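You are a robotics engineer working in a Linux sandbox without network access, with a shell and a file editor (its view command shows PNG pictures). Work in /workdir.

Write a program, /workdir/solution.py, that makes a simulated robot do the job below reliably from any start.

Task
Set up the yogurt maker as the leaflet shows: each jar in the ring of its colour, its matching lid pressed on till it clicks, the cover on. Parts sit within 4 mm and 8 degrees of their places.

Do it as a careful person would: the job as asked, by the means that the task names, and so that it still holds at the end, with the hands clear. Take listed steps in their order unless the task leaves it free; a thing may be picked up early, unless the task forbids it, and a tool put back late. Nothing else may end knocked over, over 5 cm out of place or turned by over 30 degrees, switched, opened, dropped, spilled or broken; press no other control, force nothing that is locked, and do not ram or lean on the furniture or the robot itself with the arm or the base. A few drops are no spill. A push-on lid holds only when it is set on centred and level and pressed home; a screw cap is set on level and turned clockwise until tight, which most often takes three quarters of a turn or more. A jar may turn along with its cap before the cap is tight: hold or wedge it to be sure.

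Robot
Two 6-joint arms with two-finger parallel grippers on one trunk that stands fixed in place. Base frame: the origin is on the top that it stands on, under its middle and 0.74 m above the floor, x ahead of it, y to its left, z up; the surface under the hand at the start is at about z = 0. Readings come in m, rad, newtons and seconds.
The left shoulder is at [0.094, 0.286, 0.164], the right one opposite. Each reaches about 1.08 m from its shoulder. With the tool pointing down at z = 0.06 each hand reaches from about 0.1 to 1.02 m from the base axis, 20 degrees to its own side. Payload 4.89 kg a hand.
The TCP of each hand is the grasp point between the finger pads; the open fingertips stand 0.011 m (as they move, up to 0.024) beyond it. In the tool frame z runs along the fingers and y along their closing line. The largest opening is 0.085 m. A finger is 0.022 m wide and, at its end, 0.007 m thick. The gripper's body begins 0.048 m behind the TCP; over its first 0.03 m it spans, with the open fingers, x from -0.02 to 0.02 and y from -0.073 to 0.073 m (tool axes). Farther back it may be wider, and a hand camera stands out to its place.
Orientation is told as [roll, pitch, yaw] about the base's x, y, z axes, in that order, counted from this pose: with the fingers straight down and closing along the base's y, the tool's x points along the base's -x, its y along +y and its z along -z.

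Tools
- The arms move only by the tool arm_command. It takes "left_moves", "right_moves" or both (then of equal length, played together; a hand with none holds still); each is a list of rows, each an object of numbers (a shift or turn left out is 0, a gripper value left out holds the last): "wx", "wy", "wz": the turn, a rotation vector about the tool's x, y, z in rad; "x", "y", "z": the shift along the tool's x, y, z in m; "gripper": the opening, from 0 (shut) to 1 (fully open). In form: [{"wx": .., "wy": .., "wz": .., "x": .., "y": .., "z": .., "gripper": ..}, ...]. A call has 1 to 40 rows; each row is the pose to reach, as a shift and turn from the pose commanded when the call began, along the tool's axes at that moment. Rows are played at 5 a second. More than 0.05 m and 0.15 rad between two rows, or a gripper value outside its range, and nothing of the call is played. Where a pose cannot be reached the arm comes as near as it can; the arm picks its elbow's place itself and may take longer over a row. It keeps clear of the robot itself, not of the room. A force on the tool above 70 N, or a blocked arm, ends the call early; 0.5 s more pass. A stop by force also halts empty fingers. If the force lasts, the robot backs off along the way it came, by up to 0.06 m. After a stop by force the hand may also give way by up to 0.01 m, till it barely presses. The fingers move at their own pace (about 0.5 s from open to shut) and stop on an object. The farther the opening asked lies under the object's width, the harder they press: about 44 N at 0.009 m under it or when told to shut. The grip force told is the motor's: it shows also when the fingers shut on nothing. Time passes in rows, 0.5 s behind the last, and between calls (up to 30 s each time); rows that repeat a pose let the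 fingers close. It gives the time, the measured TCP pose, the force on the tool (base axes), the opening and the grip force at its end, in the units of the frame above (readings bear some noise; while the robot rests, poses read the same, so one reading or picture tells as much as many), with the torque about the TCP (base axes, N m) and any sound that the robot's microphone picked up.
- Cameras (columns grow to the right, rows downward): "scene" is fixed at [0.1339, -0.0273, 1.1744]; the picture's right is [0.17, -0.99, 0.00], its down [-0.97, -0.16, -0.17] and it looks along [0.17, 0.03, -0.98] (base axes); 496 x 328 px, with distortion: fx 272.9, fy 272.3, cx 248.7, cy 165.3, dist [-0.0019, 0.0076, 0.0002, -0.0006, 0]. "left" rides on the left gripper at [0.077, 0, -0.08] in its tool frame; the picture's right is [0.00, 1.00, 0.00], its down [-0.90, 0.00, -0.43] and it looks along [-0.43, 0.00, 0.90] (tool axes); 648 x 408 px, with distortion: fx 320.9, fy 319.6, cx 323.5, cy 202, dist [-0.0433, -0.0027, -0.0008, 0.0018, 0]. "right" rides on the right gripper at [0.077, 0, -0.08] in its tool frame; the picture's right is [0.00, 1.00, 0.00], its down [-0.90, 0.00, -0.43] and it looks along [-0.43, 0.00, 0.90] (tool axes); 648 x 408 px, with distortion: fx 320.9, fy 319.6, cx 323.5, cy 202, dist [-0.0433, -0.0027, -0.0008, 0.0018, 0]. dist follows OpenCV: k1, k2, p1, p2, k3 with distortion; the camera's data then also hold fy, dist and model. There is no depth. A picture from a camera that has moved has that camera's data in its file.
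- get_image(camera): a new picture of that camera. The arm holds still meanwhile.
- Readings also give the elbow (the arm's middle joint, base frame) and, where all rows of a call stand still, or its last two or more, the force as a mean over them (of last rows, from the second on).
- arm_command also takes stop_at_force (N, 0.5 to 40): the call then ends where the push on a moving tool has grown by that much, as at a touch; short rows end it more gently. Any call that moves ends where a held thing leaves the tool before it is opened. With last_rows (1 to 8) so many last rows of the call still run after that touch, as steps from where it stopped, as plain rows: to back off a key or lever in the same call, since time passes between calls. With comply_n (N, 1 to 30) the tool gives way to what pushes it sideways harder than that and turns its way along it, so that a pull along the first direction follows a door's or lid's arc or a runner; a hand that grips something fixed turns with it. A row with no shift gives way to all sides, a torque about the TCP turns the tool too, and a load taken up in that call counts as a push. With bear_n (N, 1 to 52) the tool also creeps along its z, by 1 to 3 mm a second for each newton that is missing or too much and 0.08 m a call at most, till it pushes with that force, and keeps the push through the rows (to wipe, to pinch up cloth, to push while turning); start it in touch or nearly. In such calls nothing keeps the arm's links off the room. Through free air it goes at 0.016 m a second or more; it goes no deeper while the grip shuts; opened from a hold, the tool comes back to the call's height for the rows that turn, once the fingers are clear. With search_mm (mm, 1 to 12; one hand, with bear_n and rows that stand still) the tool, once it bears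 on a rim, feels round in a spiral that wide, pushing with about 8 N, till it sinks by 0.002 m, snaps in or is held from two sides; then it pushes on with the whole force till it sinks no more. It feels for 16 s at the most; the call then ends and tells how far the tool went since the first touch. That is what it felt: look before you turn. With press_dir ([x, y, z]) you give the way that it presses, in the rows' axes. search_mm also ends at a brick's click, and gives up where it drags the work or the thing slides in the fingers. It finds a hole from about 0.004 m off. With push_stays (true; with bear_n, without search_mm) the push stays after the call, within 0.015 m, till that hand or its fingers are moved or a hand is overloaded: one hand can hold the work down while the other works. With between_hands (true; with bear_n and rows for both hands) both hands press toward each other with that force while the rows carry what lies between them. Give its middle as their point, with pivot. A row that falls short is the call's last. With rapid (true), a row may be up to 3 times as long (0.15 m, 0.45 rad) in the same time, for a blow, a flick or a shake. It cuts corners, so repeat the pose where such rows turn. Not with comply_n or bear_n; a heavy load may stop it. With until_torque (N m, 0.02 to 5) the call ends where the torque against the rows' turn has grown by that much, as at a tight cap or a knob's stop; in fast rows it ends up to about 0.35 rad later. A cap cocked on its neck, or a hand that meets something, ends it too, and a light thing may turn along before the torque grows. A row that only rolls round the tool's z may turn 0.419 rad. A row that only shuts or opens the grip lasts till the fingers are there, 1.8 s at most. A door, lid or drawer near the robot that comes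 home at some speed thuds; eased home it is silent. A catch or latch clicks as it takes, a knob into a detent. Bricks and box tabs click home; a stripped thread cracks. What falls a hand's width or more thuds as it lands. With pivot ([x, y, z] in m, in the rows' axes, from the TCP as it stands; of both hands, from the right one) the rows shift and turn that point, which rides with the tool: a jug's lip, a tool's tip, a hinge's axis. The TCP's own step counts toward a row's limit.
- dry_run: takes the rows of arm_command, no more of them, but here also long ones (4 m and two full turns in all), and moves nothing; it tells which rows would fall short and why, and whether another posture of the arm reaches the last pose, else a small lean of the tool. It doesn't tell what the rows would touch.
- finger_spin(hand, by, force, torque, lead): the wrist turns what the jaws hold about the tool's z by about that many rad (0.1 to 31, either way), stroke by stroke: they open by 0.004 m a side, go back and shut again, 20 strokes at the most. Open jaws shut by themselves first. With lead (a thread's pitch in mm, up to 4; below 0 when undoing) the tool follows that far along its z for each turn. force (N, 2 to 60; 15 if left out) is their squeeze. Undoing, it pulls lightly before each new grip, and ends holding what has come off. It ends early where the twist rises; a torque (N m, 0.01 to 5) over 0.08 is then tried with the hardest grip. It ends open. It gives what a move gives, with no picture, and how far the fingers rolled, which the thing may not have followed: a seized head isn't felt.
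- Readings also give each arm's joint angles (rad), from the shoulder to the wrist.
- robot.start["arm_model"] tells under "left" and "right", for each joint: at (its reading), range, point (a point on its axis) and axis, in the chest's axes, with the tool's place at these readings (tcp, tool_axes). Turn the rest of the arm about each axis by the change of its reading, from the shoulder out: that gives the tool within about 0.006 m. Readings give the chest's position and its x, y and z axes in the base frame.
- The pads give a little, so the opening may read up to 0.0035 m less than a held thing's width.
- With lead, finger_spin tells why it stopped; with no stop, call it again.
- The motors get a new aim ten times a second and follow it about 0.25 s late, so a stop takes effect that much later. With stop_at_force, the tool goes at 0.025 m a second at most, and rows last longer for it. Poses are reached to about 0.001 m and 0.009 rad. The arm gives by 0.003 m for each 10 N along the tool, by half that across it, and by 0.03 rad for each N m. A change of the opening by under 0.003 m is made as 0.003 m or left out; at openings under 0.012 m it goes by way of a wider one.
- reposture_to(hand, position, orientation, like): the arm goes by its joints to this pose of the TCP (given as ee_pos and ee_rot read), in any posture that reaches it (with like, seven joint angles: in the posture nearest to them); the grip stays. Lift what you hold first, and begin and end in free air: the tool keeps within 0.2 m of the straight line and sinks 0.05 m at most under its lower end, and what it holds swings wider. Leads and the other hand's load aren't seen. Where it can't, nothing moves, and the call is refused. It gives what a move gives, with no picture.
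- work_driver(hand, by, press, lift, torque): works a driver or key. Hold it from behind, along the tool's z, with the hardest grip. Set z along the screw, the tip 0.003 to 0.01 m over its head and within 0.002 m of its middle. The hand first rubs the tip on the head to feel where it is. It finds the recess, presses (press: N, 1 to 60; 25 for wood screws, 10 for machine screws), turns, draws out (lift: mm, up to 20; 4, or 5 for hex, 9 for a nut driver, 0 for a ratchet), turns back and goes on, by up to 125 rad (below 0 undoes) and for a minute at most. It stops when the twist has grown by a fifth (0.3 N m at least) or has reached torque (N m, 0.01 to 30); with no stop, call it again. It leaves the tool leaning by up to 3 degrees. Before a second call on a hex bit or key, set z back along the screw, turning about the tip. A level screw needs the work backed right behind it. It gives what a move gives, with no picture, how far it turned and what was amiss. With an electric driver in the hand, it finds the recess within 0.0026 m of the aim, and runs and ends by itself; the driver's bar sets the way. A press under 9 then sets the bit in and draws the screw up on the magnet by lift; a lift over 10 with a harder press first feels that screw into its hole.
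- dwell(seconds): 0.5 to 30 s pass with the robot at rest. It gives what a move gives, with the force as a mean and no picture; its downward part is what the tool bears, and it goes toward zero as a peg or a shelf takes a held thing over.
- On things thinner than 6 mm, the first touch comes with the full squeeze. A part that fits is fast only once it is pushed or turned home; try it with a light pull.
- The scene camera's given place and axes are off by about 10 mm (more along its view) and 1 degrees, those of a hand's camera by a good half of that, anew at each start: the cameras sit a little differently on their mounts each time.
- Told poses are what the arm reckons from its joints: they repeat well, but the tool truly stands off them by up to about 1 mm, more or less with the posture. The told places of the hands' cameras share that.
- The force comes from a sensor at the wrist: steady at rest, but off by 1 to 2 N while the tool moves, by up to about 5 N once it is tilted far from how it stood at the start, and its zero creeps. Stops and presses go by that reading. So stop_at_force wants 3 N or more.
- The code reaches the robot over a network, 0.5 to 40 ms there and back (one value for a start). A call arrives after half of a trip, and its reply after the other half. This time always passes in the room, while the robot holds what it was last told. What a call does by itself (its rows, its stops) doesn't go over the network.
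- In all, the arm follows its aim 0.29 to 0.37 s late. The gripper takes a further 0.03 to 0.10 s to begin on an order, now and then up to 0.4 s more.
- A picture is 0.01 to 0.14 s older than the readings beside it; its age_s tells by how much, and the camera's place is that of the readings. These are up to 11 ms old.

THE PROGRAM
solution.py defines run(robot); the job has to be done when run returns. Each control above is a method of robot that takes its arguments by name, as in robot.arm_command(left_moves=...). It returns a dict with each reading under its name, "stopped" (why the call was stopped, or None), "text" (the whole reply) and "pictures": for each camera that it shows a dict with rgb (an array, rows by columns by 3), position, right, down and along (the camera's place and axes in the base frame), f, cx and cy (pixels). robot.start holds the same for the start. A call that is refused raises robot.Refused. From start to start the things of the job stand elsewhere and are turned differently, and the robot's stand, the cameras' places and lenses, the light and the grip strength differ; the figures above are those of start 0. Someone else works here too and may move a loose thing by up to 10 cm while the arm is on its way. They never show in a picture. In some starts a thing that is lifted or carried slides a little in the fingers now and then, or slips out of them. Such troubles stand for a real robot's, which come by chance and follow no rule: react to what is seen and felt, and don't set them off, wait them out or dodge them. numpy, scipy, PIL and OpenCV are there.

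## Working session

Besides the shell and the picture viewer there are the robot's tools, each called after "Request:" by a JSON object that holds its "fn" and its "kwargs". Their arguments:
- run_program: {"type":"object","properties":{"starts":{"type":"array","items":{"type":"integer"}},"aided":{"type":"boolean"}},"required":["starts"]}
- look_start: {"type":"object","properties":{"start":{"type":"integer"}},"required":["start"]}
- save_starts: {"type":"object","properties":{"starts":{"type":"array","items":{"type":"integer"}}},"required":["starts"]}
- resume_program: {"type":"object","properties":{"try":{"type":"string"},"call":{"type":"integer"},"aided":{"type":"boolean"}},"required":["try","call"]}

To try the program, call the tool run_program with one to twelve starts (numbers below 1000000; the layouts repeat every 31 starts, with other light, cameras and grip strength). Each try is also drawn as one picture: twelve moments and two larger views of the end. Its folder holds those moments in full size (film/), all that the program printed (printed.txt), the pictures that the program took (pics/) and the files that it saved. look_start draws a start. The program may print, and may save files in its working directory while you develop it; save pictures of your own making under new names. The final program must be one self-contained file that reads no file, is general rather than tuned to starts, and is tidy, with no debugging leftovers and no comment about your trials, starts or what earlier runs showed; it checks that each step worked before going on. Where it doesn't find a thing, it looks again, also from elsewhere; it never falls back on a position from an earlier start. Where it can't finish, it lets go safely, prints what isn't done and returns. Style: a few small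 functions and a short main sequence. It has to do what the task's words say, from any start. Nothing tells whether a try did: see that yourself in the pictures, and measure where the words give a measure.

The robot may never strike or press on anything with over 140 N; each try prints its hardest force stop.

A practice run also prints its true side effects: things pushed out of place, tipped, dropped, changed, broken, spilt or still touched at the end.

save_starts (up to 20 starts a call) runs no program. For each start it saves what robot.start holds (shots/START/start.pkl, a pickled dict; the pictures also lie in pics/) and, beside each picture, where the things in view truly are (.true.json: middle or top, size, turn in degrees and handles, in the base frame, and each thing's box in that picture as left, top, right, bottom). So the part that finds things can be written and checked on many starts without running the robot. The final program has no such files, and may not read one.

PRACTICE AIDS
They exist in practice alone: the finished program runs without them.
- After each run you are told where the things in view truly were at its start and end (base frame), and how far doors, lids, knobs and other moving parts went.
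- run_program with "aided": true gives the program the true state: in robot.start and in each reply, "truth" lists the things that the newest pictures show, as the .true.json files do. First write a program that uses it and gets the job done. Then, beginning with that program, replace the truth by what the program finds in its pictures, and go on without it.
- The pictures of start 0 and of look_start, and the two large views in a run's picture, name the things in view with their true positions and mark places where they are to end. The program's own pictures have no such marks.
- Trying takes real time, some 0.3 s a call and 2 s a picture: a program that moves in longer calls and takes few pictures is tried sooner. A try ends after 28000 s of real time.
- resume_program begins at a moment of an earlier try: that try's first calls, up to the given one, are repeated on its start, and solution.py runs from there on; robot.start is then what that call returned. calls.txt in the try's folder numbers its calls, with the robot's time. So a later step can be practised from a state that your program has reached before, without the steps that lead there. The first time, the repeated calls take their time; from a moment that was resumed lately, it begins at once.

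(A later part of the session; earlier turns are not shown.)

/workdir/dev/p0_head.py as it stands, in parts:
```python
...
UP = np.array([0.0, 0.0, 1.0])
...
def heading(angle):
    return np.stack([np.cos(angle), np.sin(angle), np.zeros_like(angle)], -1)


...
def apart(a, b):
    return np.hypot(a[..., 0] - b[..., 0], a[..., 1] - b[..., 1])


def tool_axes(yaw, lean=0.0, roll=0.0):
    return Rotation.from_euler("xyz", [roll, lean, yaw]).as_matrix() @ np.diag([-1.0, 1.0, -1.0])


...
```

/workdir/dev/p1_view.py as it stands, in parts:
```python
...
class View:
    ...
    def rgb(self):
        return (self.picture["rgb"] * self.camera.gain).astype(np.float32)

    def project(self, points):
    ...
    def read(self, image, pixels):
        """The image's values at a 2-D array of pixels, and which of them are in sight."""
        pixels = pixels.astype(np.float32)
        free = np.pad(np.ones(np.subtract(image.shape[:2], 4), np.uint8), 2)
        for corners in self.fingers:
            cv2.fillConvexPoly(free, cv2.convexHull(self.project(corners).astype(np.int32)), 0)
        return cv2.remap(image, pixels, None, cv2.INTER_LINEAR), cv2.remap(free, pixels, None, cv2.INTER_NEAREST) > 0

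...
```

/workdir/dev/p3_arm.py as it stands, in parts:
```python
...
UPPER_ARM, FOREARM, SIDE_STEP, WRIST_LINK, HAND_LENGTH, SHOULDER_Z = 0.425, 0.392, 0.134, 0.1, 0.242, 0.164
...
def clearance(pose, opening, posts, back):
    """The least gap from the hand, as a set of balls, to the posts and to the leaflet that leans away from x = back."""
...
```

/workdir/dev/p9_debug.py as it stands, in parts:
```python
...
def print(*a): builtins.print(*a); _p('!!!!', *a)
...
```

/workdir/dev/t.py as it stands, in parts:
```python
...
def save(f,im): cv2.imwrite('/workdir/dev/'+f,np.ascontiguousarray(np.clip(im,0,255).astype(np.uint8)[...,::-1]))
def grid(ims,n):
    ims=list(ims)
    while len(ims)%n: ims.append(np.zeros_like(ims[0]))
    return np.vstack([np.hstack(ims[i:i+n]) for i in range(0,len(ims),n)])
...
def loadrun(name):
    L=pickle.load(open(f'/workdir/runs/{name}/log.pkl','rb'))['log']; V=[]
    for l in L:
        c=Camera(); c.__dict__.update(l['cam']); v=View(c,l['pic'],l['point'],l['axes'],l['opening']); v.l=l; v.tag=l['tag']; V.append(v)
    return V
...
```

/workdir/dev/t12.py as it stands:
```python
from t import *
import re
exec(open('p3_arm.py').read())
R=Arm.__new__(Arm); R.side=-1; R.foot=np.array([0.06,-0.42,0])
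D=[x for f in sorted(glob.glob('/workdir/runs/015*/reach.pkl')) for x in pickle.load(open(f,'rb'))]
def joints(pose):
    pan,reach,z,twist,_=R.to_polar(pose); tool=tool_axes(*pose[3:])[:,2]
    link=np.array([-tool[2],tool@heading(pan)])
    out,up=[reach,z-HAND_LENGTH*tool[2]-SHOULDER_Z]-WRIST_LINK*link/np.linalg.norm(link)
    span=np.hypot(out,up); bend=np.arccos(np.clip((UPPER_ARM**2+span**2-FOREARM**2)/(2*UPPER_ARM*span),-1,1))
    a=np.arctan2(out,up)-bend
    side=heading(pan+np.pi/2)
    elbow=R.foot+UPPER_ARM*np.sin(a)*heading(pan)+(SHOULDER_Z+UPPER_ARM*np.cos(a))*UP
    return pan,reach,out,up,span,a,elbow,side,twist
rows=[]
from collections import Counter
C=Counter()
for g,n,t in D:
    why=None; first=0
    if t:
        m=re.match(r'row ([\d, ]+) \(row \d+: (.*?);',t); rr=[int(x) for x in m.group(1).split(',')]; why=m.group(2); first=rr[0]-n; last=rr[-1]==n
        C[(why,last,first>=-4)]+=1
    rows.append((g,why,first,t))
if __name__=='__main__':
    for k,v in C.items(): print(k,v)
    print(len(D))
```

View /workdir/dev/a.png

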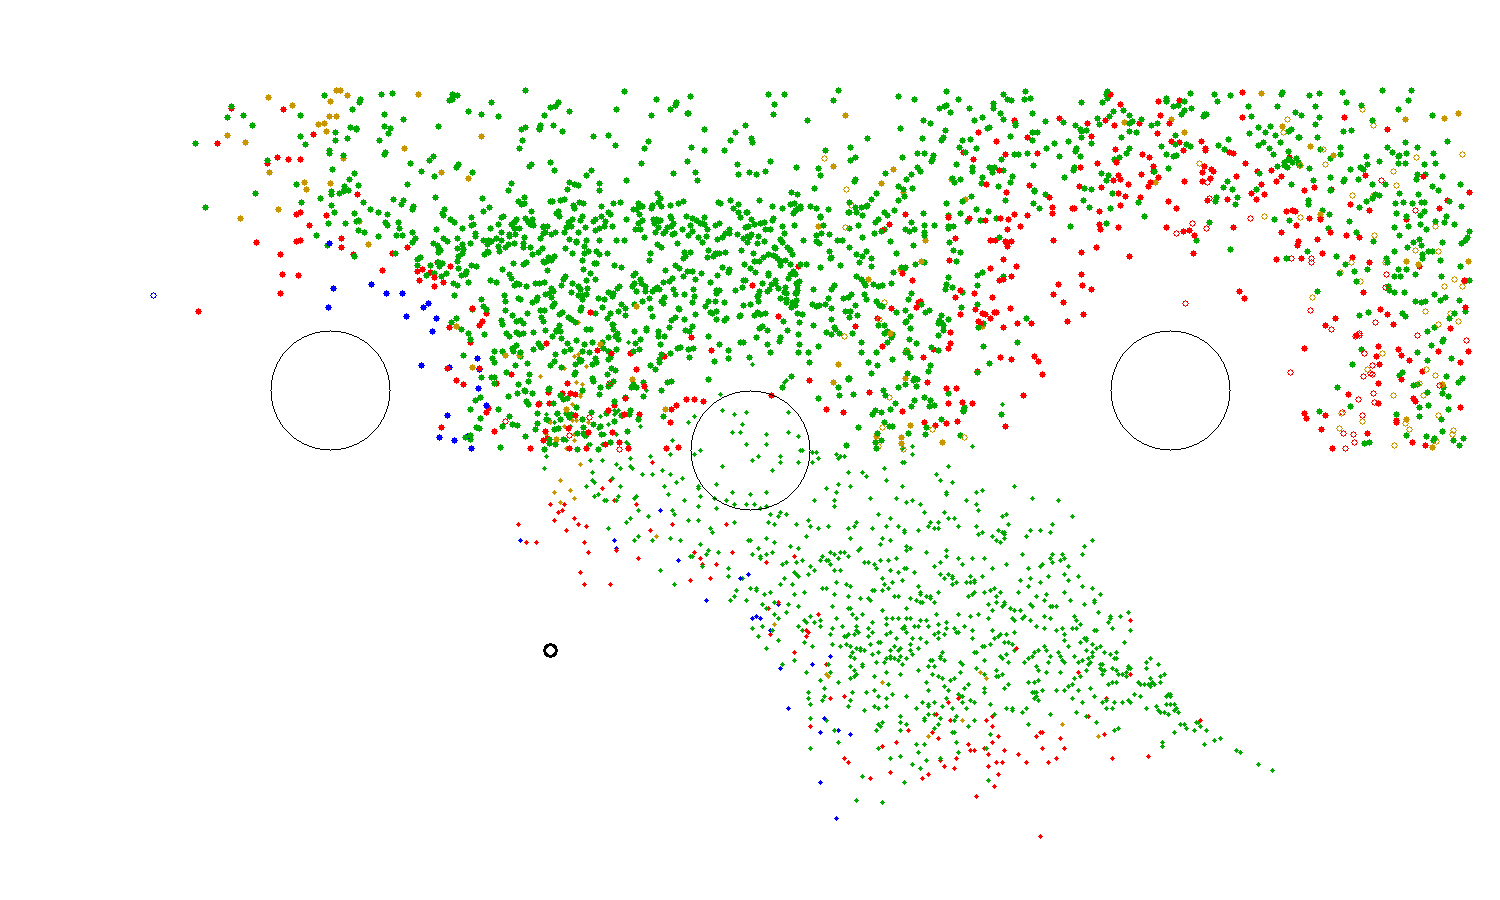

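```bash
cd /workdir/dev; cat > t13.py <<'E'
from t12 import *
def seg(p,a,b):
    t=np.clip(np.sum((p-a)*(b-a),-1)/np.sum((b-a)**2),0,1); return np.linalg.norm(p-a-t[...,None]*(b-a),axis=-1)
F=[];Y=[];G=[]
for g,why,first,t in rows:
    if why and ('joint' in why or first<-4): 
        continue
    pan,reach,out,up,span,a,elbow,side,tw=joints(g)
    A=tool_axes(*g[3:]); e=elbow+0.134*side
    w1=R.foot+out*heading(pan)+(up+SHOULDER_Z)*UP
    sh=R.foot+SHOULDER_Z*UP
    cam=g[:3]+A@[0.08,0,-0.092]; body=g[:3]+A@[0,0,-0.085]; wr=g[:3]+A@[0,0,-0.242]; mid=g[:3]+A@[0,0,-0.16]
    xy=np.array([1,1,0.])
    f=dict(elb_pole=np.hypot(*e[:2]),fore_pole=seg(np.zeros(3),elbow*xy,w1*xy),wr_pole=np.hypot(*wr[:2]),cam_pole=np.hypot(*cam[:2]),body_pole=np.hypot(*body[:2]),
      link_pole=seg(np.zeros(3),w1*xy,(w1+0.134*side)*xy),
      reach=reach,out=out,span=span,cam_sh=seg(cam,sh,sh+0.134*side),cam_up=seg(cam,sh+0.134*side,e),mid_up=seg(mid,sh+0.134*side,e),wr_up=seg(wr,sh+0.134*side,e),body_sh=seg(body,sh,sh+0.134*side),
      cam_foot=apart(cam,R.foot),cam_fore=seg(cam,elbow,w1),w1_up=seg(w1+0.134*side,sh+0.134*side,e),
      other=clearance(g,0.085,np.array([(0.06,0.42,0,0.08,0.22)]),9),wr_other=apart(wr,np.array([0.06,0.42])),mid_other=apart(mid,np.array([0.06,0.42])),lean=g[4],nlean=-g[4])
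    F.append(list(f.values())); Y.append(why is not None); G.append((g,why,t))
names=list(f); F=np.array(F); Y=np.array(Y); left=np.ones(len(Y),bool)
print(Y.sum(),len(Y))
for it in range(12):
    best=None
    for k in range(F.shape[1]):
        o=np.argsort(F[left,k]); y=Y[left][o]; gain=np.cumsum(np.where(y,1,-1.0)); i=gain.argmax()
        if best is None or gain[i]>best[0]: best=(gain[i],k,F[left,k][o][i],y[:i+1].sum(),(~y[:i+1]).sum())
    if best[0]<2: break
    print(names[best[1]],round(best[2],4),'bad',best[3],'good',best[4]); left&=F[:,best[1]]>best[2]
print((Y&left).sum())
for i in np.where(Y&left)[0][:40]: print(G[i][0],G[i][2].split('meet')[1][:42],F[i][[0,1,6,7,8,9,10,12,15]]*1000//1)
E
python3 t13.py
```

```text
381 1916
span 0.1504 bad 232 good 0
body_sh 0.1677 bad 24 good 1
other 0.0066 bad 41 good 19
link_pole 0.0509 bad 30 good 10
elb_pole 0.0729 bad 10 good 3
wr_pole 0.0297 bad 2 good 0
cam_pole 0.0571 bad 3 good 1
39
[ 0.06  0.18  0.02  0.74 -0.15]  the robot's body; short by 0.03 m and 0.0 [204. 135. 560. 460. 468. 519. 486. 450. 230.]
[0.04 0.07 0.02 0.06 0.45]  the robot's body; short by 0.039 m and 0. [233. 235. 489. 392. 404. 440. 424. 436. 283.]
[ 0.08  0.24  0.04 -2.63  0.6 ]  the robot's body; short by 0.04 m and 0.1 [181.  81. 585. 491. 493. 666. 560. 434. 180.]
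[ 0.11  0.28  0.02 -2.28  0.45]  the robot's body; short by 0.021 m and 0. [142. 135. 605. 513. 514. 724. 592. 432. 229.]
[ 0.14  0.26  0.02 -2.85  0.6 ]  the robot's body; short by 0.025 m and 0. [135. 111. 632. 536. 537. 693. 559. 445. 165.]
[ 0.04 -0.08  0.04 -0.11  0.45]  the robot's body; short by 0.016 m and 0. [371. 312. 315. 218. 250. 271. 271. 322. 282.]
[ 0.04 -0.15  0.02  2.09  0.45]  the robot's body; short by 0.047 m and 0. [391. 203. 341. 247. 271. 236. 252. 338. 143.]
[ 0.    0.16  0.02 -2.45  0.  ]  the robot's body; short by 0.029 m and 0. [215. 114. 570. 470. 481. 631. 585. 461. 232.]
[0.19 0.31 0.02 1.31 0.15]  the robot's body; short by 0.023 m and 0. [ 87. 200. 768. 669. 678. 668. 476. 488. 196.]
[ 0.06  0.19  0.02  0.27 -0.45]  the robot's body; short by 0.026 m and 0. [200.  81. 574. 475. 479. 579. 536. 448. 230.]
[ 0.06  0.2   0.02  0.83 -0.3 ]  the robot's body; short by 0.034 m and 0. [195. 121. 555. 458. 463. 534. 497. 437. 219.]
[0.2  0.34 0.02 1.57 0.  ]  the robot's body; short by 0.021 m and 0. [ 88. 203. 764. 664. 671. 691. 499. 482. 185.]
[ 0.07  0.29  0.04  2.36 -0.15]  the robot's body; short by 0.006 m and 0. [139. 161. 675. 575. 586. 648. 542. 473. 188.]
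[ 0.18  0.3   0.02  0.81 -0.15]  the robot's body; short by 0.022 m and 0. [116. 193. 687. 588. 594. 639. 523. 467. 220.]
[ 0.04  0.26  0.04  1.12 -0.45]  the robot's body; short by 0.006 m and 0. [180. 107. 577. 486. 489. 575. 516. 429. 205.]
[ 0.2   0.47  0.04  2.39 -0.45]  the robot's body; short by 0.006 m and 0. [ 89. 223. 834. 735. 740. 835. 546. 482. 222.]
[ 0.21  0.41  0.02 -1.24  0.15]  the robot's body; short by 0.017 m and 0. [ 77. 207. 800. 700. 706. 881. 609. 480. 294.]
[ 0.05  0.2   0.04  0.37 -0.3 ]  the robot's body; short by 0.024 m and 0. [211.  97. 584. 485. 495. 573. 526. 457. 238.]
[ 0.13  0.27  0.02 -2.56  0.  ]  the robot's body; short by 0.021 m and 0. [129. 179. 677. 577. 586. 740. 613. 476. 235.]
[ 0.02  0.31  0.04  0.84 -0.3 ]  the robot's body; short by 0.005 m and 0. [157.  90. 666. 569. 576. 644. 537. 459. 221.]
[ 0.21  0.45  0.02 -0.94  0.3 ]  the robot's body; short by 0.061 m and 0. [ 81. 215. 826. 727. 731. 896. 590. 480. 305.]
[0.12 0.27 0.02 3.09 0.  ]  the robot's body; short by 0.022 m and 0. [128. 176. 680. 580. 588. 700. 582. 476. 199.]
[ 0.02  0.26  0.02  3.04 -0.15]  the robot's body; short by 0.024 m and 0. [149. 139. 658. 558. 567. 666. 575. 475. 207.]
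[ 0.17  0.38  0.02  2.64 -0.15]  the other arm; short by 0.011 m and 0.0 r [ 78. 197. 781. 681. 687. 774. 555. 482. 198.]
[ 0.    0.18  0.02 -3.03  0.15]  the robot's body; short by 0.015 m and 0. [210.  87. 588. 488. 497. 608. 556. 464. 181.]
[ 0.05 -0.27  0.02 -1.36 -0.45]  the robot's body; short by 0.02 m and 0.0 [511. 332. 211. 118. 162. 236. 236. 224. 266.]
[ 0.04  0.11  0.02 -0.96 -0.3 ]  the robot's body; short by 0.041 m and 0. [218. 108. 577. 480. 493. 607. 571. 474. 273.]
[0.16 0.32 0.02 0.3  0.6 ]  the robot's body; short by 0.057 m and 0. [106. 240. 799. 708. 715. 704. 454. 491. 272.]
[ 0.08  0.27  0.04 -0.1   0.6 ]  the robot's body; short by 0.034 m and 0. [130. 226. 681. 584. 593. 650. 513. 485. 298.]
[ 0.07  0.29  0.02  2.35 -0.45]  the robot's body; short by 0.004 m and 0. [135. 195. 622. 525. 527. 627. 552. 452. 218.]
[ 0.08  0.3   0.02  2.19 -0.3 ]  the robot's body; short by 0.006 m and 0. [128. 180. 653. 555. 559. 638. 545. 459. 200.]
[0.14 0.28 0.02 0.32 0.45]  the robot's body; short by 0.023 m and 0. [108. 226. 740. 645. 654. 656. 482. 490. 269.]
[ 0.05  0.06  0.04 -1.43 -0.45]  the robot's body; short by 0.015 m and 0. [224. 137. 572. 481. 501. 583. 556. 479. 269.]
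[ 0.18  0.33  0.02  1.61 -0.45]  the robot's body; short by 0.058 m and 0. [117. 215. 644. 553. 554. 645. 540. 436. 203.]
[ 0.08  0.11  0.04 -0.53 -0.45]  the robot's body; short by 0.008 m and 0. [225. 105. 575. 477. 492. 583. 550. 473. 256.]
[ 0.1   0.04  0.04 -0.97  0.45]  the robot's body; short by 0.006 m and 0. [291. 295. 360. 262. 274. 428. 424. 341. 312.]
[ 0.2   0.36  0.02 -1.51  0.3 ]  the robot's body; short by 0.023 m and 0. [103. 212. 707. 610. 613. 818. 615. 459. 292.]
[ 0.    0.07  0.02 -0.97 -0.45]  the robot's body; short by 0.043 m and 0. [232.  72. 574. 481. 494. 587. 559. 477. 267.]
[ 0.27 -0.53  0.04 -2.51  0.15]  the robot's body; short by 0.004 m and 0. [193. 198. 183.  83. 150. 180. 180. 219. 278.]
```

```bash
cd /workdir/dev; cat >> t13.py <<'E'
im=np.full((1000,1500,3),255,np.uint8)
for i,(g,why,t) in enumerate(G):
    if F[i,8]<0.151: continue
    o=480 if g[2]<0.03 else 980
    u=(int(750-g[1]*1000),int(o-g[0]*1200))
    c=(0,170,0) if not why else (255,0,0) if 'body' in why else (0,0,255)
    cv2.circle(im,u,4,c,-1 if abs(g[4])<0.2 else 1)
    if why and left[i]: cv2.circle(im,u,7,(0,0,0),1)
for o in (480,980):
  for p in ((0.06,0.42),(0.06,-0.42),(0,0)): cv2.circle(im,(int(750-p[1]*1000),int(o-p[0]*1200)),6,(0,0,0),2)
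save('a.png',im)
E
python3 t13.py >/dev/null
```

```text
(no output)
```

View /workdir/dev/a.png

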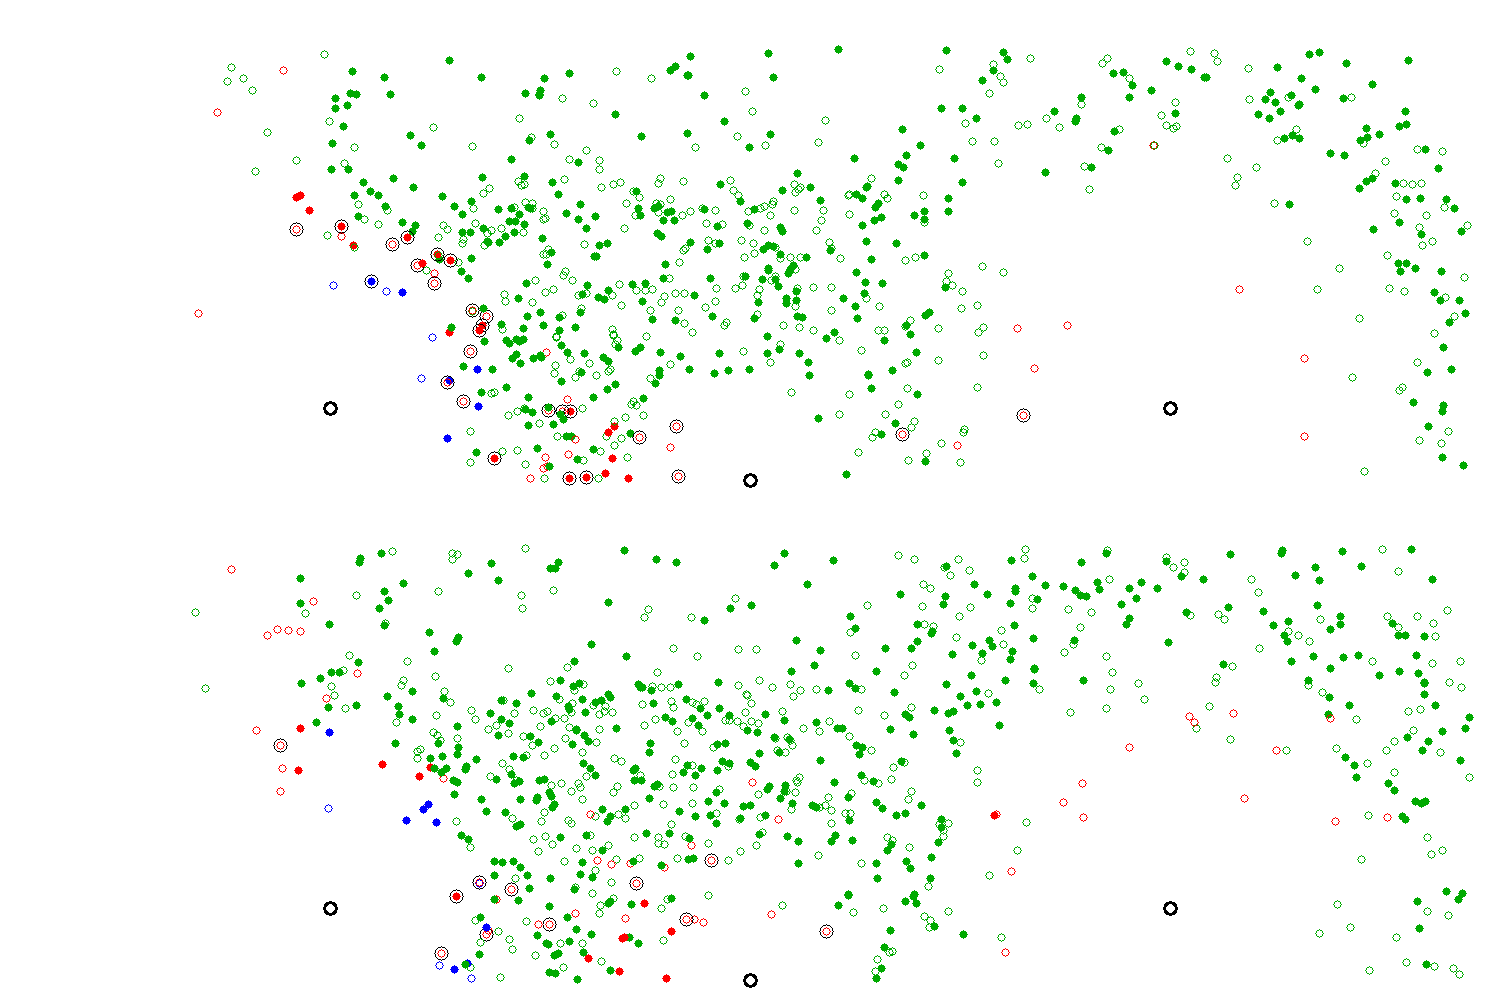

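```bash
cd /workdir/dev; cat > t13.py <<'E'
from t12 import *
def seg(p,a,b):
    t=np.clip(np.sum((p-a)*(b-a),-1)/np.sum((b-a)**2),0,1); return np.linalg.norm(p-a-t[...,None]*(b-a),axis=-1)
F=[];Y=[];G=[]
for g,why,first,t in rows:
    if why and ('joint' in why or first<-4): 
        continue
    pan,reach,out,up,span,a,elbow,side,tw=joints(g)
    A=tool_axes(*g[3:]); e=elbow+0.134*side
    w1=R.foot+out*heading(pan)+(up+SHOULDER_Z)*UP
    sh=R.foot+SHOULDER_Z*UP
    wr=g[:3]+A@[0,0,-0.242]
    xy=np.array([1,1,0.])
    f=dict(elb_pole=np.hypot(*e[:2]),span=span,link_pole=seg(np.zeros(3),(w1+0.134*side)*xy,wr*xy),w2=np.hypot(*(w1+0.134*side)[:2]),fore=seg(np.zeros(3),elbow*xy,w1*xy),
      other=clearance(g,0.085,np.array([(0.06,0.42,0,0.08,0.22),(0.06,-0.42,0,0.08,0.22)]),9),reach=reach)
    for r,top in ((0.1,0.01),(0.1,0.03),(0.12,0.01),(0.12,0.02),(0.12,0.03),(0.13,0.02),(0.14,0.02),(0.15,0.02),(0.14,0.03)):
        f[f'plate{r},{top}']=clearance(g,0.085,np.array([(0.06,0.42,0,r,top),(0.06,-0.42,0,r,top)]),9)
    for top in (0.05,0.13,0.5):
      for x in (0,-0.03):
        f[f'pole{top},{x}']=clearance(g,0.085,np.array([(x,0,0,0.03,top)]),9)
    F.append(list(f.values())); Y.append(why is not None); G.append((g,why,t))
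names=list(f); F=np.array(F); Y=np.array(Y); left=np.ones(len(Y),bool)
print(Y.sum(),len(Y))
for it in range(12):
    best=None
    for k in range(F.shape[1]):
        o=np.argsort(F[left,k]); y=Y[left][o]; gain=np.cumsum(np.where(y,1,-1.0)); i=gain.argmax()
        if best is None or gain[i]>best[0]: best=(gain[i],k,F[left,k][o][i],y[:i+1].sum(),(~y[:i+1]).sum())
    if best[0]<2: break
    print(names[best[1]],round(best[2],4),'bad',best[3],'good',best[4]); left&=F[:,best[1]]>best[2]
print((Y&left).sum(),names)
for i in np.where(Y&left)[0][:40]: print(G[i][0],G[i][2].split('meet')[1][:42],F[i][:7]*1000//1)
E
python3 t13.py
```

```text
381 1916
span 0.1504 bad 232 good 0
plate0.1,0.01 0.0244 bad 62 good 9
w2 0.0477 bad 24 good 8
elb_pole 0.067 bad 10 good 0
pole0.05,0 0.0127 bad 5 good 0
reach 0.1825 bad 4 good 0
pole0.5,-0.03 -0.0219 bad 3 good 0
41 ['elb_pole', 'span', 'link_pole', 'w2', 'fore', 'other', 'reach', 'plate0.1,0.01', 'plate0.1,0.03', 'plate0.12,0.01', 'plate0.12,0.02', 'plate0.12,0.03', 'plate0.13,0.02', 'plate0.14,0.02', 'plate0.15,0.02', 'plate0.14,0.03', 'pole0.05,0', 'pole0.05,-0.03', 'pole0.13,0', 'pole0.13,-0.03', 'pole0.5,0', 'pole0.5,-0.03']
[ 0.06  0.18  0.02  0.74 -0.15]  the robot's body; short by 0.03 m and 0.0 [204. 468.  58.  58. 135. 111. 560.]
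[ 0.08  0.24  0.04 -2.63  0.6 ]  the robot's body; short by 0.04 m and 0.1 [181. 493.  91.  91.  81.  48. 585.]
[0.24 0.45 0.02 1.87 0.  ]  the robot's body; short by 0.019 m and 0. [ 68. 787. 412. 412. 201.  24. 881.]
[0.18 0.32 0.04 1.34 0.15]  the robot's body; short by 0.032 m and 0. [ 87. 687. 303. 303. 193.   2. 773.]
[ 0.28 -0.4   0.02 -1.52  0.6 ]  the robot's body; short by 0.016 m and 0. [271. 172. 526. 526. 314.  67. 218.]
[ 0.19 -0.53  0.04 -0.93  0.3 ]  the robot's body; short by 0.025 m and 0. [226. 172. 534. 534. 205.   8. 197.]
[ 0.14 -0.64  0.04  0.12 -0.45]  the robot's body; short by 0.019 m and 0. [464. 163. 588. 588. 331.  71. 189.]
[ 0.    0.16  0.02 -2.45  0.  ]  the robot's body; short by 0.029 m and 0. [215. 481.  65.  65. 114.  92. 570.]
[ 0.05 -0.02  0.04 -0.63  0.6 ]  the robot's body; short by 0.007 m and 0. [327. 224. 191. 202. 331. 196. 306.]
[ 0.06  0.19  0.02  0.27 -0.45]  the robot's body; short by 0.026 m and 0. [200. 479.  79.  79.  81.  89. 574.]
[ 0.06  0.2   0.02  0.83 -0.3 ]  the robot's body; short by 0.034 m and 0. [195. 463.  53.  53. 121.  97. 555.]
[ 0.11  0.2   0.02 -2.67  0.6 ]  the robot's body; short by 0.043 m and 0. [172. 457.  55.  55. 103.  79. 551.]
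[ 0.04  0.26  0.04  1.12 -0.45]  the robot's body; short by 0.006 m and 0. [180. 489.  80.  80. 107.  56. 577.]
[ 0.    0.12  0.02 -0.91 -0.15]  the robot's body; short by 0.038 m and 0. [233. 473.  59.  59.  99. 140. 559.]
[ 0.05  0.2   0.04  0.37 -0.3 ]  the robot's body; short by 0.024 m and 0. [211. 495.  80.  80.  97.  81. 584.]
[ 0.    0.18  0.02 -3.03  0.15]  the robot's body; short by 0.015 m and 0. [210. 497.  86.  86.  87. 100. 588.]
[ 0.1  -0.55  0.02 -1.18  0.45]  the robot's body; short by 0.021 m and 0. [373. 159. 584. 584. 281.  -5. 205.]
[ 0.22 -0.48  0.04 -0.7   0.3 ]  the robot's body; short by 0.029 m and 0. [183. 176. 501. 501. 239.  15. 202.]
[ 0.22 -0.58  0.04 -2.47  0.45]  the robot's body; short by 0.024 m and 0. [353. 170. 579. 579. 247.  69. 197.]
[ 0.14 -0.25  0.04  0.12  0.45]  the robot's body; short by 0.009 m and 0. [361. 194. 299. 299. 421.  59. 223.]
[ 0.16 -0.33  0.04  1.21  0.45]  the robot's body; short by 0.039 m and 0. [403. 159. 285. 285. 418.  -4. 191.]
[ 0.09 -0.26  0.04  0.41  0.45]  the robot's body; short by 0.03 m and 0.0 [428. 177. 275. 275. 409.  32. 195.]
[ 0.15 -0.31  0.04  1.13  0.45]  the robot's body; short by 0.008 m and 0. [416. 170. 275. 276. 409.  -6. 200.]
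[ 0.05 -0.27  0.02 -1.36 -0.45]  the robot's body; short by 0.02 m and 0.0 [511. 162. 174. 255. 332.  51. 211.]
[ 0.04  0.11  0.02 -0.96 -0.3 ]  the robot's body; short by 0.041 m and 0. [218. 493.  74.  74. 108. 122. 577.]
[ 0.24  0.45  0.02 -1.64  0.  ]  the robot's body; short by 0.012 m and 0. [ 69. 783. 409. 409. 202.  27. 877.]
[ 0.34  0.47  0.02  0.2  -0.45]  the robot's body; short by 0.031 m and 0. [ 72. 778. 409. 409. 203.  45. 873.]
[ 0.14  0.16  0.04 -3.08  0.6 ]  the robot's body; short by 0.039 m and 0. [199. 464.  54.  54. 115. 111. 558.]
[ 0.07  0.25  0.04 -2.6  -0.45]  the robot's body; short by 0.009 m and 0. [111. 642. 253. 253. 187.   4. 722.]
[ 0.01  0.2   0.02  0.91 -0.3 ]  the robot's body; short by 0.03 m and 0.0 [205. 465.  63.  63.  90. 113. 558.]
[ 0.08  0.11  0.04 -0.53 -0.45]  the robot's body; short by 0.008 m and 0. [225. 492.  72.  72. 105. 126. 575.]
[ 0.1   0.04  0.04 -0.97  0.45]  the robot's body; short by 0.006 m and 0. [291. 274. 157. 164. 295. 242. 360.]
[0.15 0.32 0.04 2.07 0.  ]  the other arm; short by 0.011 m and 0.0 r [104. 646. 254. 254. 180.   5. 734.]
[ 0.    0.07  0.02 -0.97 -0.45]  the robot's body; short by 0.043 m and 0. [232. 494.  88.  88.  72. 149. 574.]
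[ 0.    0.22  0.02  1.05 -0.45]  the robot's body; short by 0.056 m and 0. [197. 452.  65.  65.  77. 109. 542.]
[ 0.02  0.2   0.02  0.87 -0.3 ]  the robot's body; short by 0.024 m and 0. [203. 468.  63.  63.  94. 107. 560.]
[0.13 0.31 0.04 2.21 0.  ]  the other arm; short by 0.014 m and 0.0 r [110. 636. 240. 240. 173.   3. 724.]
[ 0.32  0.44  0.04 -0.16 -0.3 ]  the robot's body; short by 0.004 m and 0. [ 72. 784. 411. 411. 205.  43. 876.]
[ 0.27 -0.53  0.04 -2.51  0.15]  the robot's body; short by 0.004 m and 0. [193. 150. 504. 504. 198.  87. 183.]
[ 0.03 -0.21  0.02 -3.02 -0.45]  the robot's body; short by 0.038 m and 5. [455. 153. 236. 258. 384.  61. 194.]
```

```bash
cd /workdir/dev; grep -n -B8 -A45 -m1 'orange lid: it slipped' ../runs/011_start39/log.txt | cut -c1-200
```

```text
320-341.8 r take<pick_up<install [0.1409 0.045  0.0639 1.177  0.001 ] F [0.4, 0.2, 0.7] op 0.0701 
321-344.4 r take<pick_up<install [0.1406 0.0464 0.0219 1.178  0.    ] F [0.2, 0.5, 0.9] op 0.0701 
322-345.5 r settle<take<pick_up [0.1406 0.0464 0.022  1.176  0.    ] F [0.1, 0.4, 0.6] op 0.0701 
323-346.5 r settle<take<pick_up [0.1415 0.0462 0.0221 1.176  0.002 ] F [-0.1, 0.6, 0.9] op 0.0701 
324-348.2 r grip<take<pick_up<install [0.1414 0.0463 0.0223 1.183  0.    ] F [0.2, 0.1, 3.2] op 0.0536 
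325-350.0 r carry<take<pick_up [0.1405 0.0449 0.1462 1.183  0.    ] F [0.6, 0.2, -0.3] op 0.0536 
326-352.1 r carry<insert<install [ 0.2227  0.1588  0.1474  1.471  -0.002 ] F [-0.1, -0.1, 0.2] op 0.0 {'heard': 'thud', 'stopped in row 6 (right hand)': 'the held thing left the tool; the commanded po
327-353.1 r grip<carry<insert<install [ 0.2227  0.159   0.1474  1.471  -0.002 ] F [-0.3, 0.3, 0.3] op 0.0 
328:!!!! orange lid: it slipped out of the fingers
329-354.4 r grip<let_go<put_back<install_all [ 0.2227  0.159   0.1474  1.471  -0.002 ] F [0.0, 0.0, 0.3] op 0.0121 
330-355.6 r let_go<put_back<install_all [ 0.2225  0.1588  0.1873  1.471  -0.002 ] F [0.2, 0.5, 0.2] op 0.0121 
331-357.1 r grip<let_go<put_back<install_all [0.2225 0.1588 0.1873 1.471  0.    ] F [0.5, 0.3, 0.0] op 0.0853 
332-358.3 r travel<views_from<view_over<<lambda> [0.1549 0.0788 0.2554 1.176  0.434 ] F [1.7, 0.1, -0.7] op 0.0853 
333-  PIC 44 views_from<view_over<search<install
334-   located red lid=[510 258] orange lid=[218 132] cover=[480 -42] label 176.5
335-   plan_grasp (orange lid) -> (right [0.218  0.132  0.022  0.7854 0.    ] 0.07)
336-360.2 r travel<go_above<pick_up<install [0.2169 0.1317 0.1593 0.79   0.004 ] F [-0.1, 0.0, 0.5] op 0.0701 
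337-361.6 r travel<go_above<pick_up [0.2184 0.1319 0.064  0.782  0.002 ] F [0.5, 0.5, 0.5] op 0.0701 
338-   can_reach (right [0.218  0.132  0.022  0.7854 0.    ]) -> True
339-  PIC 45 pick_up<install<install_all<run<run
340-   located red lid=[510 258] orange lid=[216 130] cover=[480 -42] label 176.5
341-   measure (orange lid [0.216 0.13  0.   ] 0.0) -> ([0.2177 0.1319 0.    ] 0.0 0.9444)
342-362.8 r take<pick_up<install [0.2185 0.1319 0.0638 0.782  0.002 ] F [0.5, 0.4, 0.3] op 0.0701 
343-365.5 r take<pick_up<install [ 0.217   0.1316  0.0221  0.791  -0.003 ] F [0.3, 0.6, 1.1] op 0.0701 
344-366.5 r settle<take<pick_up [ 0.2176  0.1327  0.0223  0.782  -0.005 ] F [0.3, 0.1, 1.1] op 0.0701 
345-367.6 r settle<take<pick_up [0.2177 0.1316 0.0213 0.782  0.005 ] F [0.0, 0.1, 0.2] op 0.0701 
346-369.2 r grip<take<pick_up<install [0.2177 0.1317 0.0218 0.787  0.004 ] F [0.2, 0.1, 0.5] op 0.0536 
347-371.1 r carry<take<pick_up [0.2181 0.1316 0.147  0.787  0.002 ] F [-0.2, 0.5, -0.1] op 0.0536 
348-374.2 r carry<insert<install [ 0.315   0.2883  0.1472  1.824  -0.003 ] F [0.2, -0.1, 0.1] op 0.0536 
349-  PIC 46 insert<install<install_all<run<run
350-   measure (base [ 0.3379  0.203  -0.    ] 0.0) -> ([ 0.337   0.2027 -0.    ] 0.0 0.7538)
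351-   measure (carrier [0.337  0.2027 0.026 ] 3.0787) -> ([0.3363 0.2036 0.026 ] 3.0785 0.3785)
352-   measure_held (right orange lid [0.    0.    0.022] -0.7854) -> ([-0.      0.0013  0.0207] -0.7854)
353-375.6 r carry<insert<install [0.3226 0.2653 0.1243 1.822  0.005 ] F [0.1, 0.6, 0.7] op 0.0536 
354-376.7 r settle<insert<install [0.3222 0.2646 0.1233 1.83   0.005 ] F [0.1, 0.5, 0.9] op 0.0536 
355-377.7 r settle<insert<install [0.3221 0.2645 0.1233 1.822  0.    ] F [0.6, 0.0, 0.8] op 0.0536 
356-379.5 r feel_down<insert<install [ 0.3215  0.2651  0.1136  1.822  -0.002 ] F [0.6, 0.5, 1.3] op 0.0536 {'stopped in row 6 (right hand)': 'the force on the tool changed by as much as was asked; the
357-396.7 r press<insert<install<install_all [ 0.3224  0.2657  0.1134  1.821  -0.005 ] F [-1.7, 0.1, 7.3] op 0.0536 {'the right tool went since the first touch': [0.0009, 0.0004, -0.0003]}
358-398.2 r carry<insert<install [0.3158 0.2875 0.1429 1.829  0.005 ] F [0.5, -0.1, 0.4] op 0.0536 
359-  PIC 47 insert<install<install_all<run<run
360-   measure (base [ 0.337   0.2027 -0.    ] 0.0) -> ([ 0.3368  0.2028 -0.    ] 0.0 0.7692)
361-   measure (carrier [0.3368 0.2028 0.026 ] 3.0785) -> ([0.3367 0.2037 0.026 ] 3.0768 0.3819)
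362-   measure_held (right orange lid [-0.      0.0013  0.0207] -0.7854) -> ([-0.0006  0.0015  0.0206] -0.7854)
363-399.6 r carry<insert<install [ 0.3228  0.2651  0.1244  1.82   -0.002 ] F [0.0, 0.1, 0.7] op 0.0536 
364-400.7 r settle<insert<install [0.3225 0.2649 0.1235 1.829  0.007 ] F [0.0, 0.2, 0.7] op 0.0536 
365-402.4 r feel_down<insert<install [0.3226 0.2649 0.1133 1.829  0.005 ] F [0.3, 0.6, 1.8] op 0.0536 {'stopped in row 6 (right hand)': 'the force on the tool changed by as much as was asked; the comm
366-419.7 r press<insert<install<install_all [0.3239 0.2654 0.1129 1.827  0.002 ] F [-0.3, 2.4, 6.4] op 0.0536 {'the right tool went since the first touch': [0.0012, -0.0002, -0.0004]}
367-421.1 r carry<insert<install [0.3166 0.2876 0.1431 1.827  0.005 ] F [0.2, -0.1, 0.6] op 0.0536 
368-  PIC 48 insert<install<install_all<run<run
369-   measure (base [ 0.3368  0.2028 -0.    ] 0.0) -> ([ 0.337  0.203 -0.   ] 0.0 0.7692)
370-   measure (carrier [0.337 0.203 0.026] 3.0768) -> ([0.3367 0.2035 0.026 ] 3.086 0.3924)
371-   measure_held (right orange lid [-0.0006  0.0015  0.0206] -0.7854) -> ([-0.0005  0.0011  0.0199] -0.7854)
372-422.6 r carry<insert<install [0.3219 0.2642 0.1234 1.828  0.    ] F [0.4, 0.4, 0.9] op 0.0536 
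373-423.7 r settle<insert<install [0.3217 0.2642 0.1234 1.828  0.    ] F [0.2, 0.0, 1.0] op 0.0536 
```

```bash
cd /workdir/dev; cat > t14.py <<'E'
from t import *
V=loadrun('011_start39'); ims=[]
for i in (43,44,45,46):
    v=V[i]; ims.append(np.clip(v.rgb,0,255).astype(np.uint8))
save('a.png',grid(ims,2))
E
python3 t14.py
```

```text
(no output)
```

View /workdir/dev/a.png

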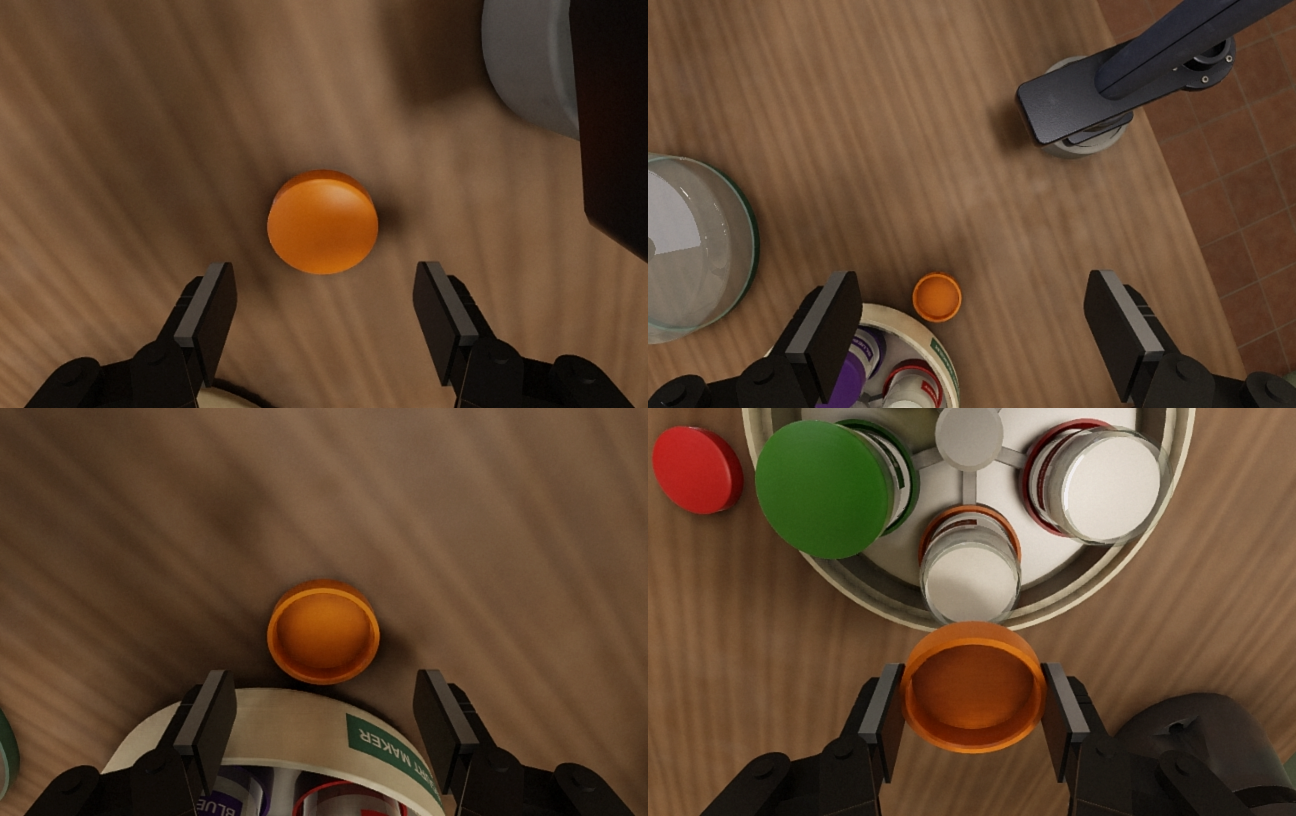

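```bash
cd /workdir/runs; for f in 009*/log.txt 01[01]*/log.txt; do grep -H -B3 'slipped' $f | grep -E 'left the tool|slipped' | cut -c1-150; done; for s in 43 46 47 49 37 48; do echo; echo $s; grep -A150 -m1 'slipped' 011_start$s/log.txt | grep -E 'spot_lying|!!!!|measure \(.* jar|measure \(cover|plan_grasp|feel_down<stand' | head -9 | cut -c1-130; done
```

```text
009_start11/log.txt-179.0 l carry<take<pick_up [ 0.3231  0.0948  0.1699 -0.392   0.002 ] F [-1.1, 1.2, -0.1] op 0.0 {'stopped in row 6 (left hand)': '
009_start11/log.txt:!!!! green jar: it slipped out of the fingers
010_start0/log.txt-319.4 l carry<insert<install [ 0.3141 -0.16    0.1467 -0.668   0.002 ] F [-0.3, 0.0, 0.1] op 0.0 {'heard': 'thud', 'stopped in row 
010_start0/log.txt:!!!! green lid: it slipped out of the fingers
010_start38/log.txt-103.7 r carry<take<pick_up [ 0.2397  0.3499  0.1698  1.182  -0.002 ] F [0.6, 0.3, -0.4] op 0.0012 {'stopped in row 6 (right hand)'
010_start38/log.txt:!!!! purple jar: it slipped out of the fingers
011_start37/log.txt-199.9 r carry<take<pick_up [ 0.1749  0.0606  0.1569  1.18   -0.002 ] F [0.5, 0.1, -0.1] op 0.0 {'stopped in row 5 (right hand)': '
011_start37/log.txt:!!!! orange jar: it slipped out of the fingers
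011_start39/log.txt-352.1 r carry<insert<install [ 0.2227  0.1588  0.1474  1.471  -0.002 ] F [-0.1, -0.1, 0.2] op 0.0 {'heard': 'thud', 'stopped in ro
011_start39/log.txt:!!!! orange lid: it slipped out of the fingers
011_start43/log.txt-156.6 r carry<take<pick_up [ 0.3398  0.2929  0.1619  1.171  -0.002 ] F [0.6, 0.2, -0.4] op 0.0 {'stopped in row 5 (right hand)': '
011_start43/log.txt:!!!! yellow jar: it slipped out of the fingers
011_start46/log.txt-206.9 l carry<take<pick_up [ 0.169  -0.0424  0.1697 -1.18   -0.004 ] F [0.2, 0.2, -0.1] op 0.0 {'stopped in row 6 (left hand)': 't
011_start46/log.txt:!!!! orange jar: it slipped out of the fingers
011_start47/log.txt-197.4 r carry<take<pick_up [ 0.1226  0.1625  0.1435  1.183  -0.005 ] F [-0.4, 0.5, 0.0] op 0.0 {'stopped in row 5 (right hand)': '
011_start47/log.txt:!!!! green jar: it slipped out of the fingers
011_start48/log.txt-439.3 r carry<take<pick_up [ 0.4968 -0.3396  0.217   0.002  -0.002 ] F [-0.2, -0.5, -0.2] op 0.0 {'stopped in row 6 (right hand)':
011_start48/log.txt:!!!! cover: it slipped out of the fingers
011_start49/log.txt-242.6 r carry<take<pick_up [ 0.3221  0.1789  0.1698  0.785  -0.005 ] F [-0.1, -0.4, -0.5] op 0.0 {'stopped in row 6 (right hand)':
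011_start49/log.txt:!!!! orange jar: it slipped out of the fingers

43
!!!! yellow jar: it slipped out of the fingers
   spot_lying (yellow jar) -> ([0.382 0.244 0.   ] 5.5851 0.6499)
   spot_lying (yellow jar) -> ([0.38  0.244 0.   ] 5.5851 0.6641)
   measure (yellow jar [0.38  0.244 0.   ] 5.5851) -> ([0.383 0.246 0.   ] 5.6357 0.8)
189.6 r feel_down<stand_up<install [ 0.3508  0.3697  0.0286 -0.007  -0.002 ] F [0.0, -0.4, -1.7] op 0.066 {'stopped in row 11 (rig
   spot_lying (yellow jar) -> ([0.35  0.366 0.   ] 4.7124 0.8966)
   spot_lying (yellow jar) -> ([0.35  0.368 0.   ] 4.7124 0.8964)
   measure (yellow jar [0.35  0.368 0.   ] 4.7124) -> ([0.3511 0.3666 0.    ] 4.7023 0.8167)
234.5 l feel_down<stand_up<install [ 0.3497  0.3696  0.0467  1.572  -0.607 ] F [0.9, 2.3, -3.2] op 0.0512 {'stopped in row 10 (lef

46
!!!! orange jar: it slipped out of the fingers
   spot_lying (orange jar) -> ([ 0.172 -0.108  0.   ] 4.8869 0.8006)
   spot_lying (orange jar) -> ([ 0.172 -0.108  0.   ] 4.8869 0.6733)
   measure (orange jar [ 0.172 -0.108  0.   ] 4.8869) -> ([ 0.1751 -0.1101  0.    ] 5.0133 0.7333)
247.3 r feel_down<stand_up<install [0.1391 0.0395 0.0292 1.572  0.002 ] F [-0.2, 0.2, -1.2] op 0.0672 {'stopped in row 11 (right h
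   spot_lying (orange jar) -> ([0.142 0.04  0.   ] 0.0 0.7732)
   spot_lying (orange jar) -> ([0.142 0.04  0.   ] 0.0 0.7088)
   measure (orange jar [0.142 0.04  0.   ] 0.0) -> ([0.1414 0.037  0.    ] -0.0006 0.8167)
287.8 l feel_down<stand_up<install [ 0.1703  0.0402  0.0467 -0.393  -0.609 ] F [0.6, 2.4, -2.3] op 0.052 {'stopped in row 10 (left

47
!!!! green jar: it slipped out of the fingers
   spot_lying (green jar) -> ([0.406 0.02  0.   ] 0.8727 0.5326)
   plan_grasp (green jar) -> (right [0.118  0.156  0.045  1.1781 0.    ] 0.068)
   measure (green jar [0.118 0.158 0.   ] 0.0) -> ([0.1173 0.1554 0.    ] 0.0 0.875)
   measure (green jar [ 0.3776 -0.0152  0.026 ] 1.4312 0.0) -> ([ 0.3769 -0.0146  0.026 ] 1.4312 0.7083)
   plan_grasp (red jar) -> (right [0.18   0.04   0.045  1.1781 0.    ] 0.068)
   measure (red jar [0.182 0.04  0.   ] 0.0) -> ([0.1813 0.0391 0.    ] 0.0 0.9028)
   measure (red jar [0.3777 0.1043 0.026 ] 1.4312 0.0) -> ([0.3782 0.104  0.026 ] 1.4312 0.7778)
   plan_grasp (carrier) -> (right [0.3583 0.0444 0.104  1.1781 0.    ] 0.04)

49
!!!! orange jar: it slipped out of the fingers
   spot_lying (orange jar) -> ([0.31 0.26 0.  ] 1.2217 0.8947)
   spot_lying (orange jar) -> ([0.308 0.258 0.   ] 1.3963 0.7378)
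   measure (orange jar [0.308 0.258 0.   ] 1.3963) -> ([0.3088 0.2582 0.    ] 1.3302 0.8833)
285.1 l feel_down<stand_up<install [ 0.3204  0.2799  0.0453  1.183  -0.611 ] F [1.5, 0.3, -2.1] op 0.0513 {'stopped in row 11 (lef
   spot_lying (orange jar) -> ([0.224 0.078 0.   ] 3.1416 0.3166)
   plan_grasp (orange jar) -> (left [0.322 0.282 0.045 0.    0.   ] 0.068)
   measure (orange jar [0.324 0.284 0.   ] 1.3302) -> ([0.3221 0.2838 0.    ] 1.3302 0.7639)
   measure (orange jar [0.2768 0.0743 0.026 ] 3.1241 0.0) -> ([0.2767 0.0728 0.026 ] 3.1241 0.5694)

37
!!!! orange jar: it slipped out of the fingers
   spot_lying (orange jar) -> ([0.138 0.008 0.   ] 4.7124 0.7461)
   spot_lying (orange jar) -> ([0.136 0.002 0.   ] 4.3633 0.8209)
   measure (orange jar [0.136 0.002 0.   ] 4.3633) -> ([0.1328 0.0027 0.    ] 4.291 0.75)
231.5 r feel_down<stand_up<install [ 0.1698  0.0102  0.0362  0.782  -0.004 ] F [0.1, 0.2, -0.9] op 0.0655 {'stopped in row 9 (righ
   spot_lying (orange jar) -> ([0.17  0.014 0.   ] 2.4435 0.776)
   spot_lying (orange jar) -> ([0.17  0.014 0.   ] 2.4435 0.8474)
   measure (orange jar [0.17  0.014 0.   ] 2.4435) -> ([0.1675 0.0127 0.    ] 2.359 0.8)
271.2 l feel_down<stand_up<install [ 0.1699  0.0398  0.0476 -1.178   0.961 ] F [-1.4, -2.0, 2.7] op 0.0512 {'stopped in row 10 (le

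48
!!!! cover: it slipped out of the fingers
   plan_grasp (cover) -> (right [ 0.49  -0.312  0.092  0.     0.   ] 0.0476)
   measure (cover [ 0.492 -0.312  0.   ] 0.0) -> ([ 0.4909 -0.3126 -0.    ] 0.0 0.8118)
   measure (cover [0.3313 0.0284 0.05  ] 3.1067 0.005) -> ([0.3309 0.0286 0.0499] 3.1067 0.5798)
!!!! The yogurt maker is set up.
```

```bash
cd /workdir/dev; cat > t14.py <<'E'
from t import *
import re
def hovers(run):
    V=loadrun(run); L=open(f'/workdir/runs/{run}/log.txt').read().split('\n'); out=[]
    for i,l in enumerate(L):
        m=re.match(r'  PIC (\d+) pick_up',l)
        if m:
            for k in L[i+1:i+4]:
                n=re.match(r'   measure \((\w+) lid .*-> \(\[(.*?)\] \S+ (\S+)\)',k)
                if n: out.append((V[int(m.group(1))],n.group(1),np.array([float(x) for x in n.group(2).split()]),float(n.group(3)),int(m.group(1))))
    return out
def polar(v,foot,rs):
    a=np.arange(72)*np.pi/36
    P=foot+0.014*UP+rs[:,None,None]*heading(a)
    return v.read(cv2.GaussianBlur(v.rgb.sum(2),(0,0),0.7),v.project(P))
if __name__=='__main__':
    ims=[]
    for run in ('011_start39','011_start32','011_start45'):
        for v,c,foot,q,i in hovers(run):
            b,seen=polar(v,foot,np.arange(0.008,0.03,0.00025))
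            ims.append(np.pad(np.repeat(cv2.resize(np.clip(128+300*np.log(b/np.median(b[:60])),0,255),None,fx=2,fy=2)[...,None],3,2),((2,2),(2,2),(0,0))))
    save('a.png',grid(ims,10))
E
python3 t14.py
```

```text
(no output)
```

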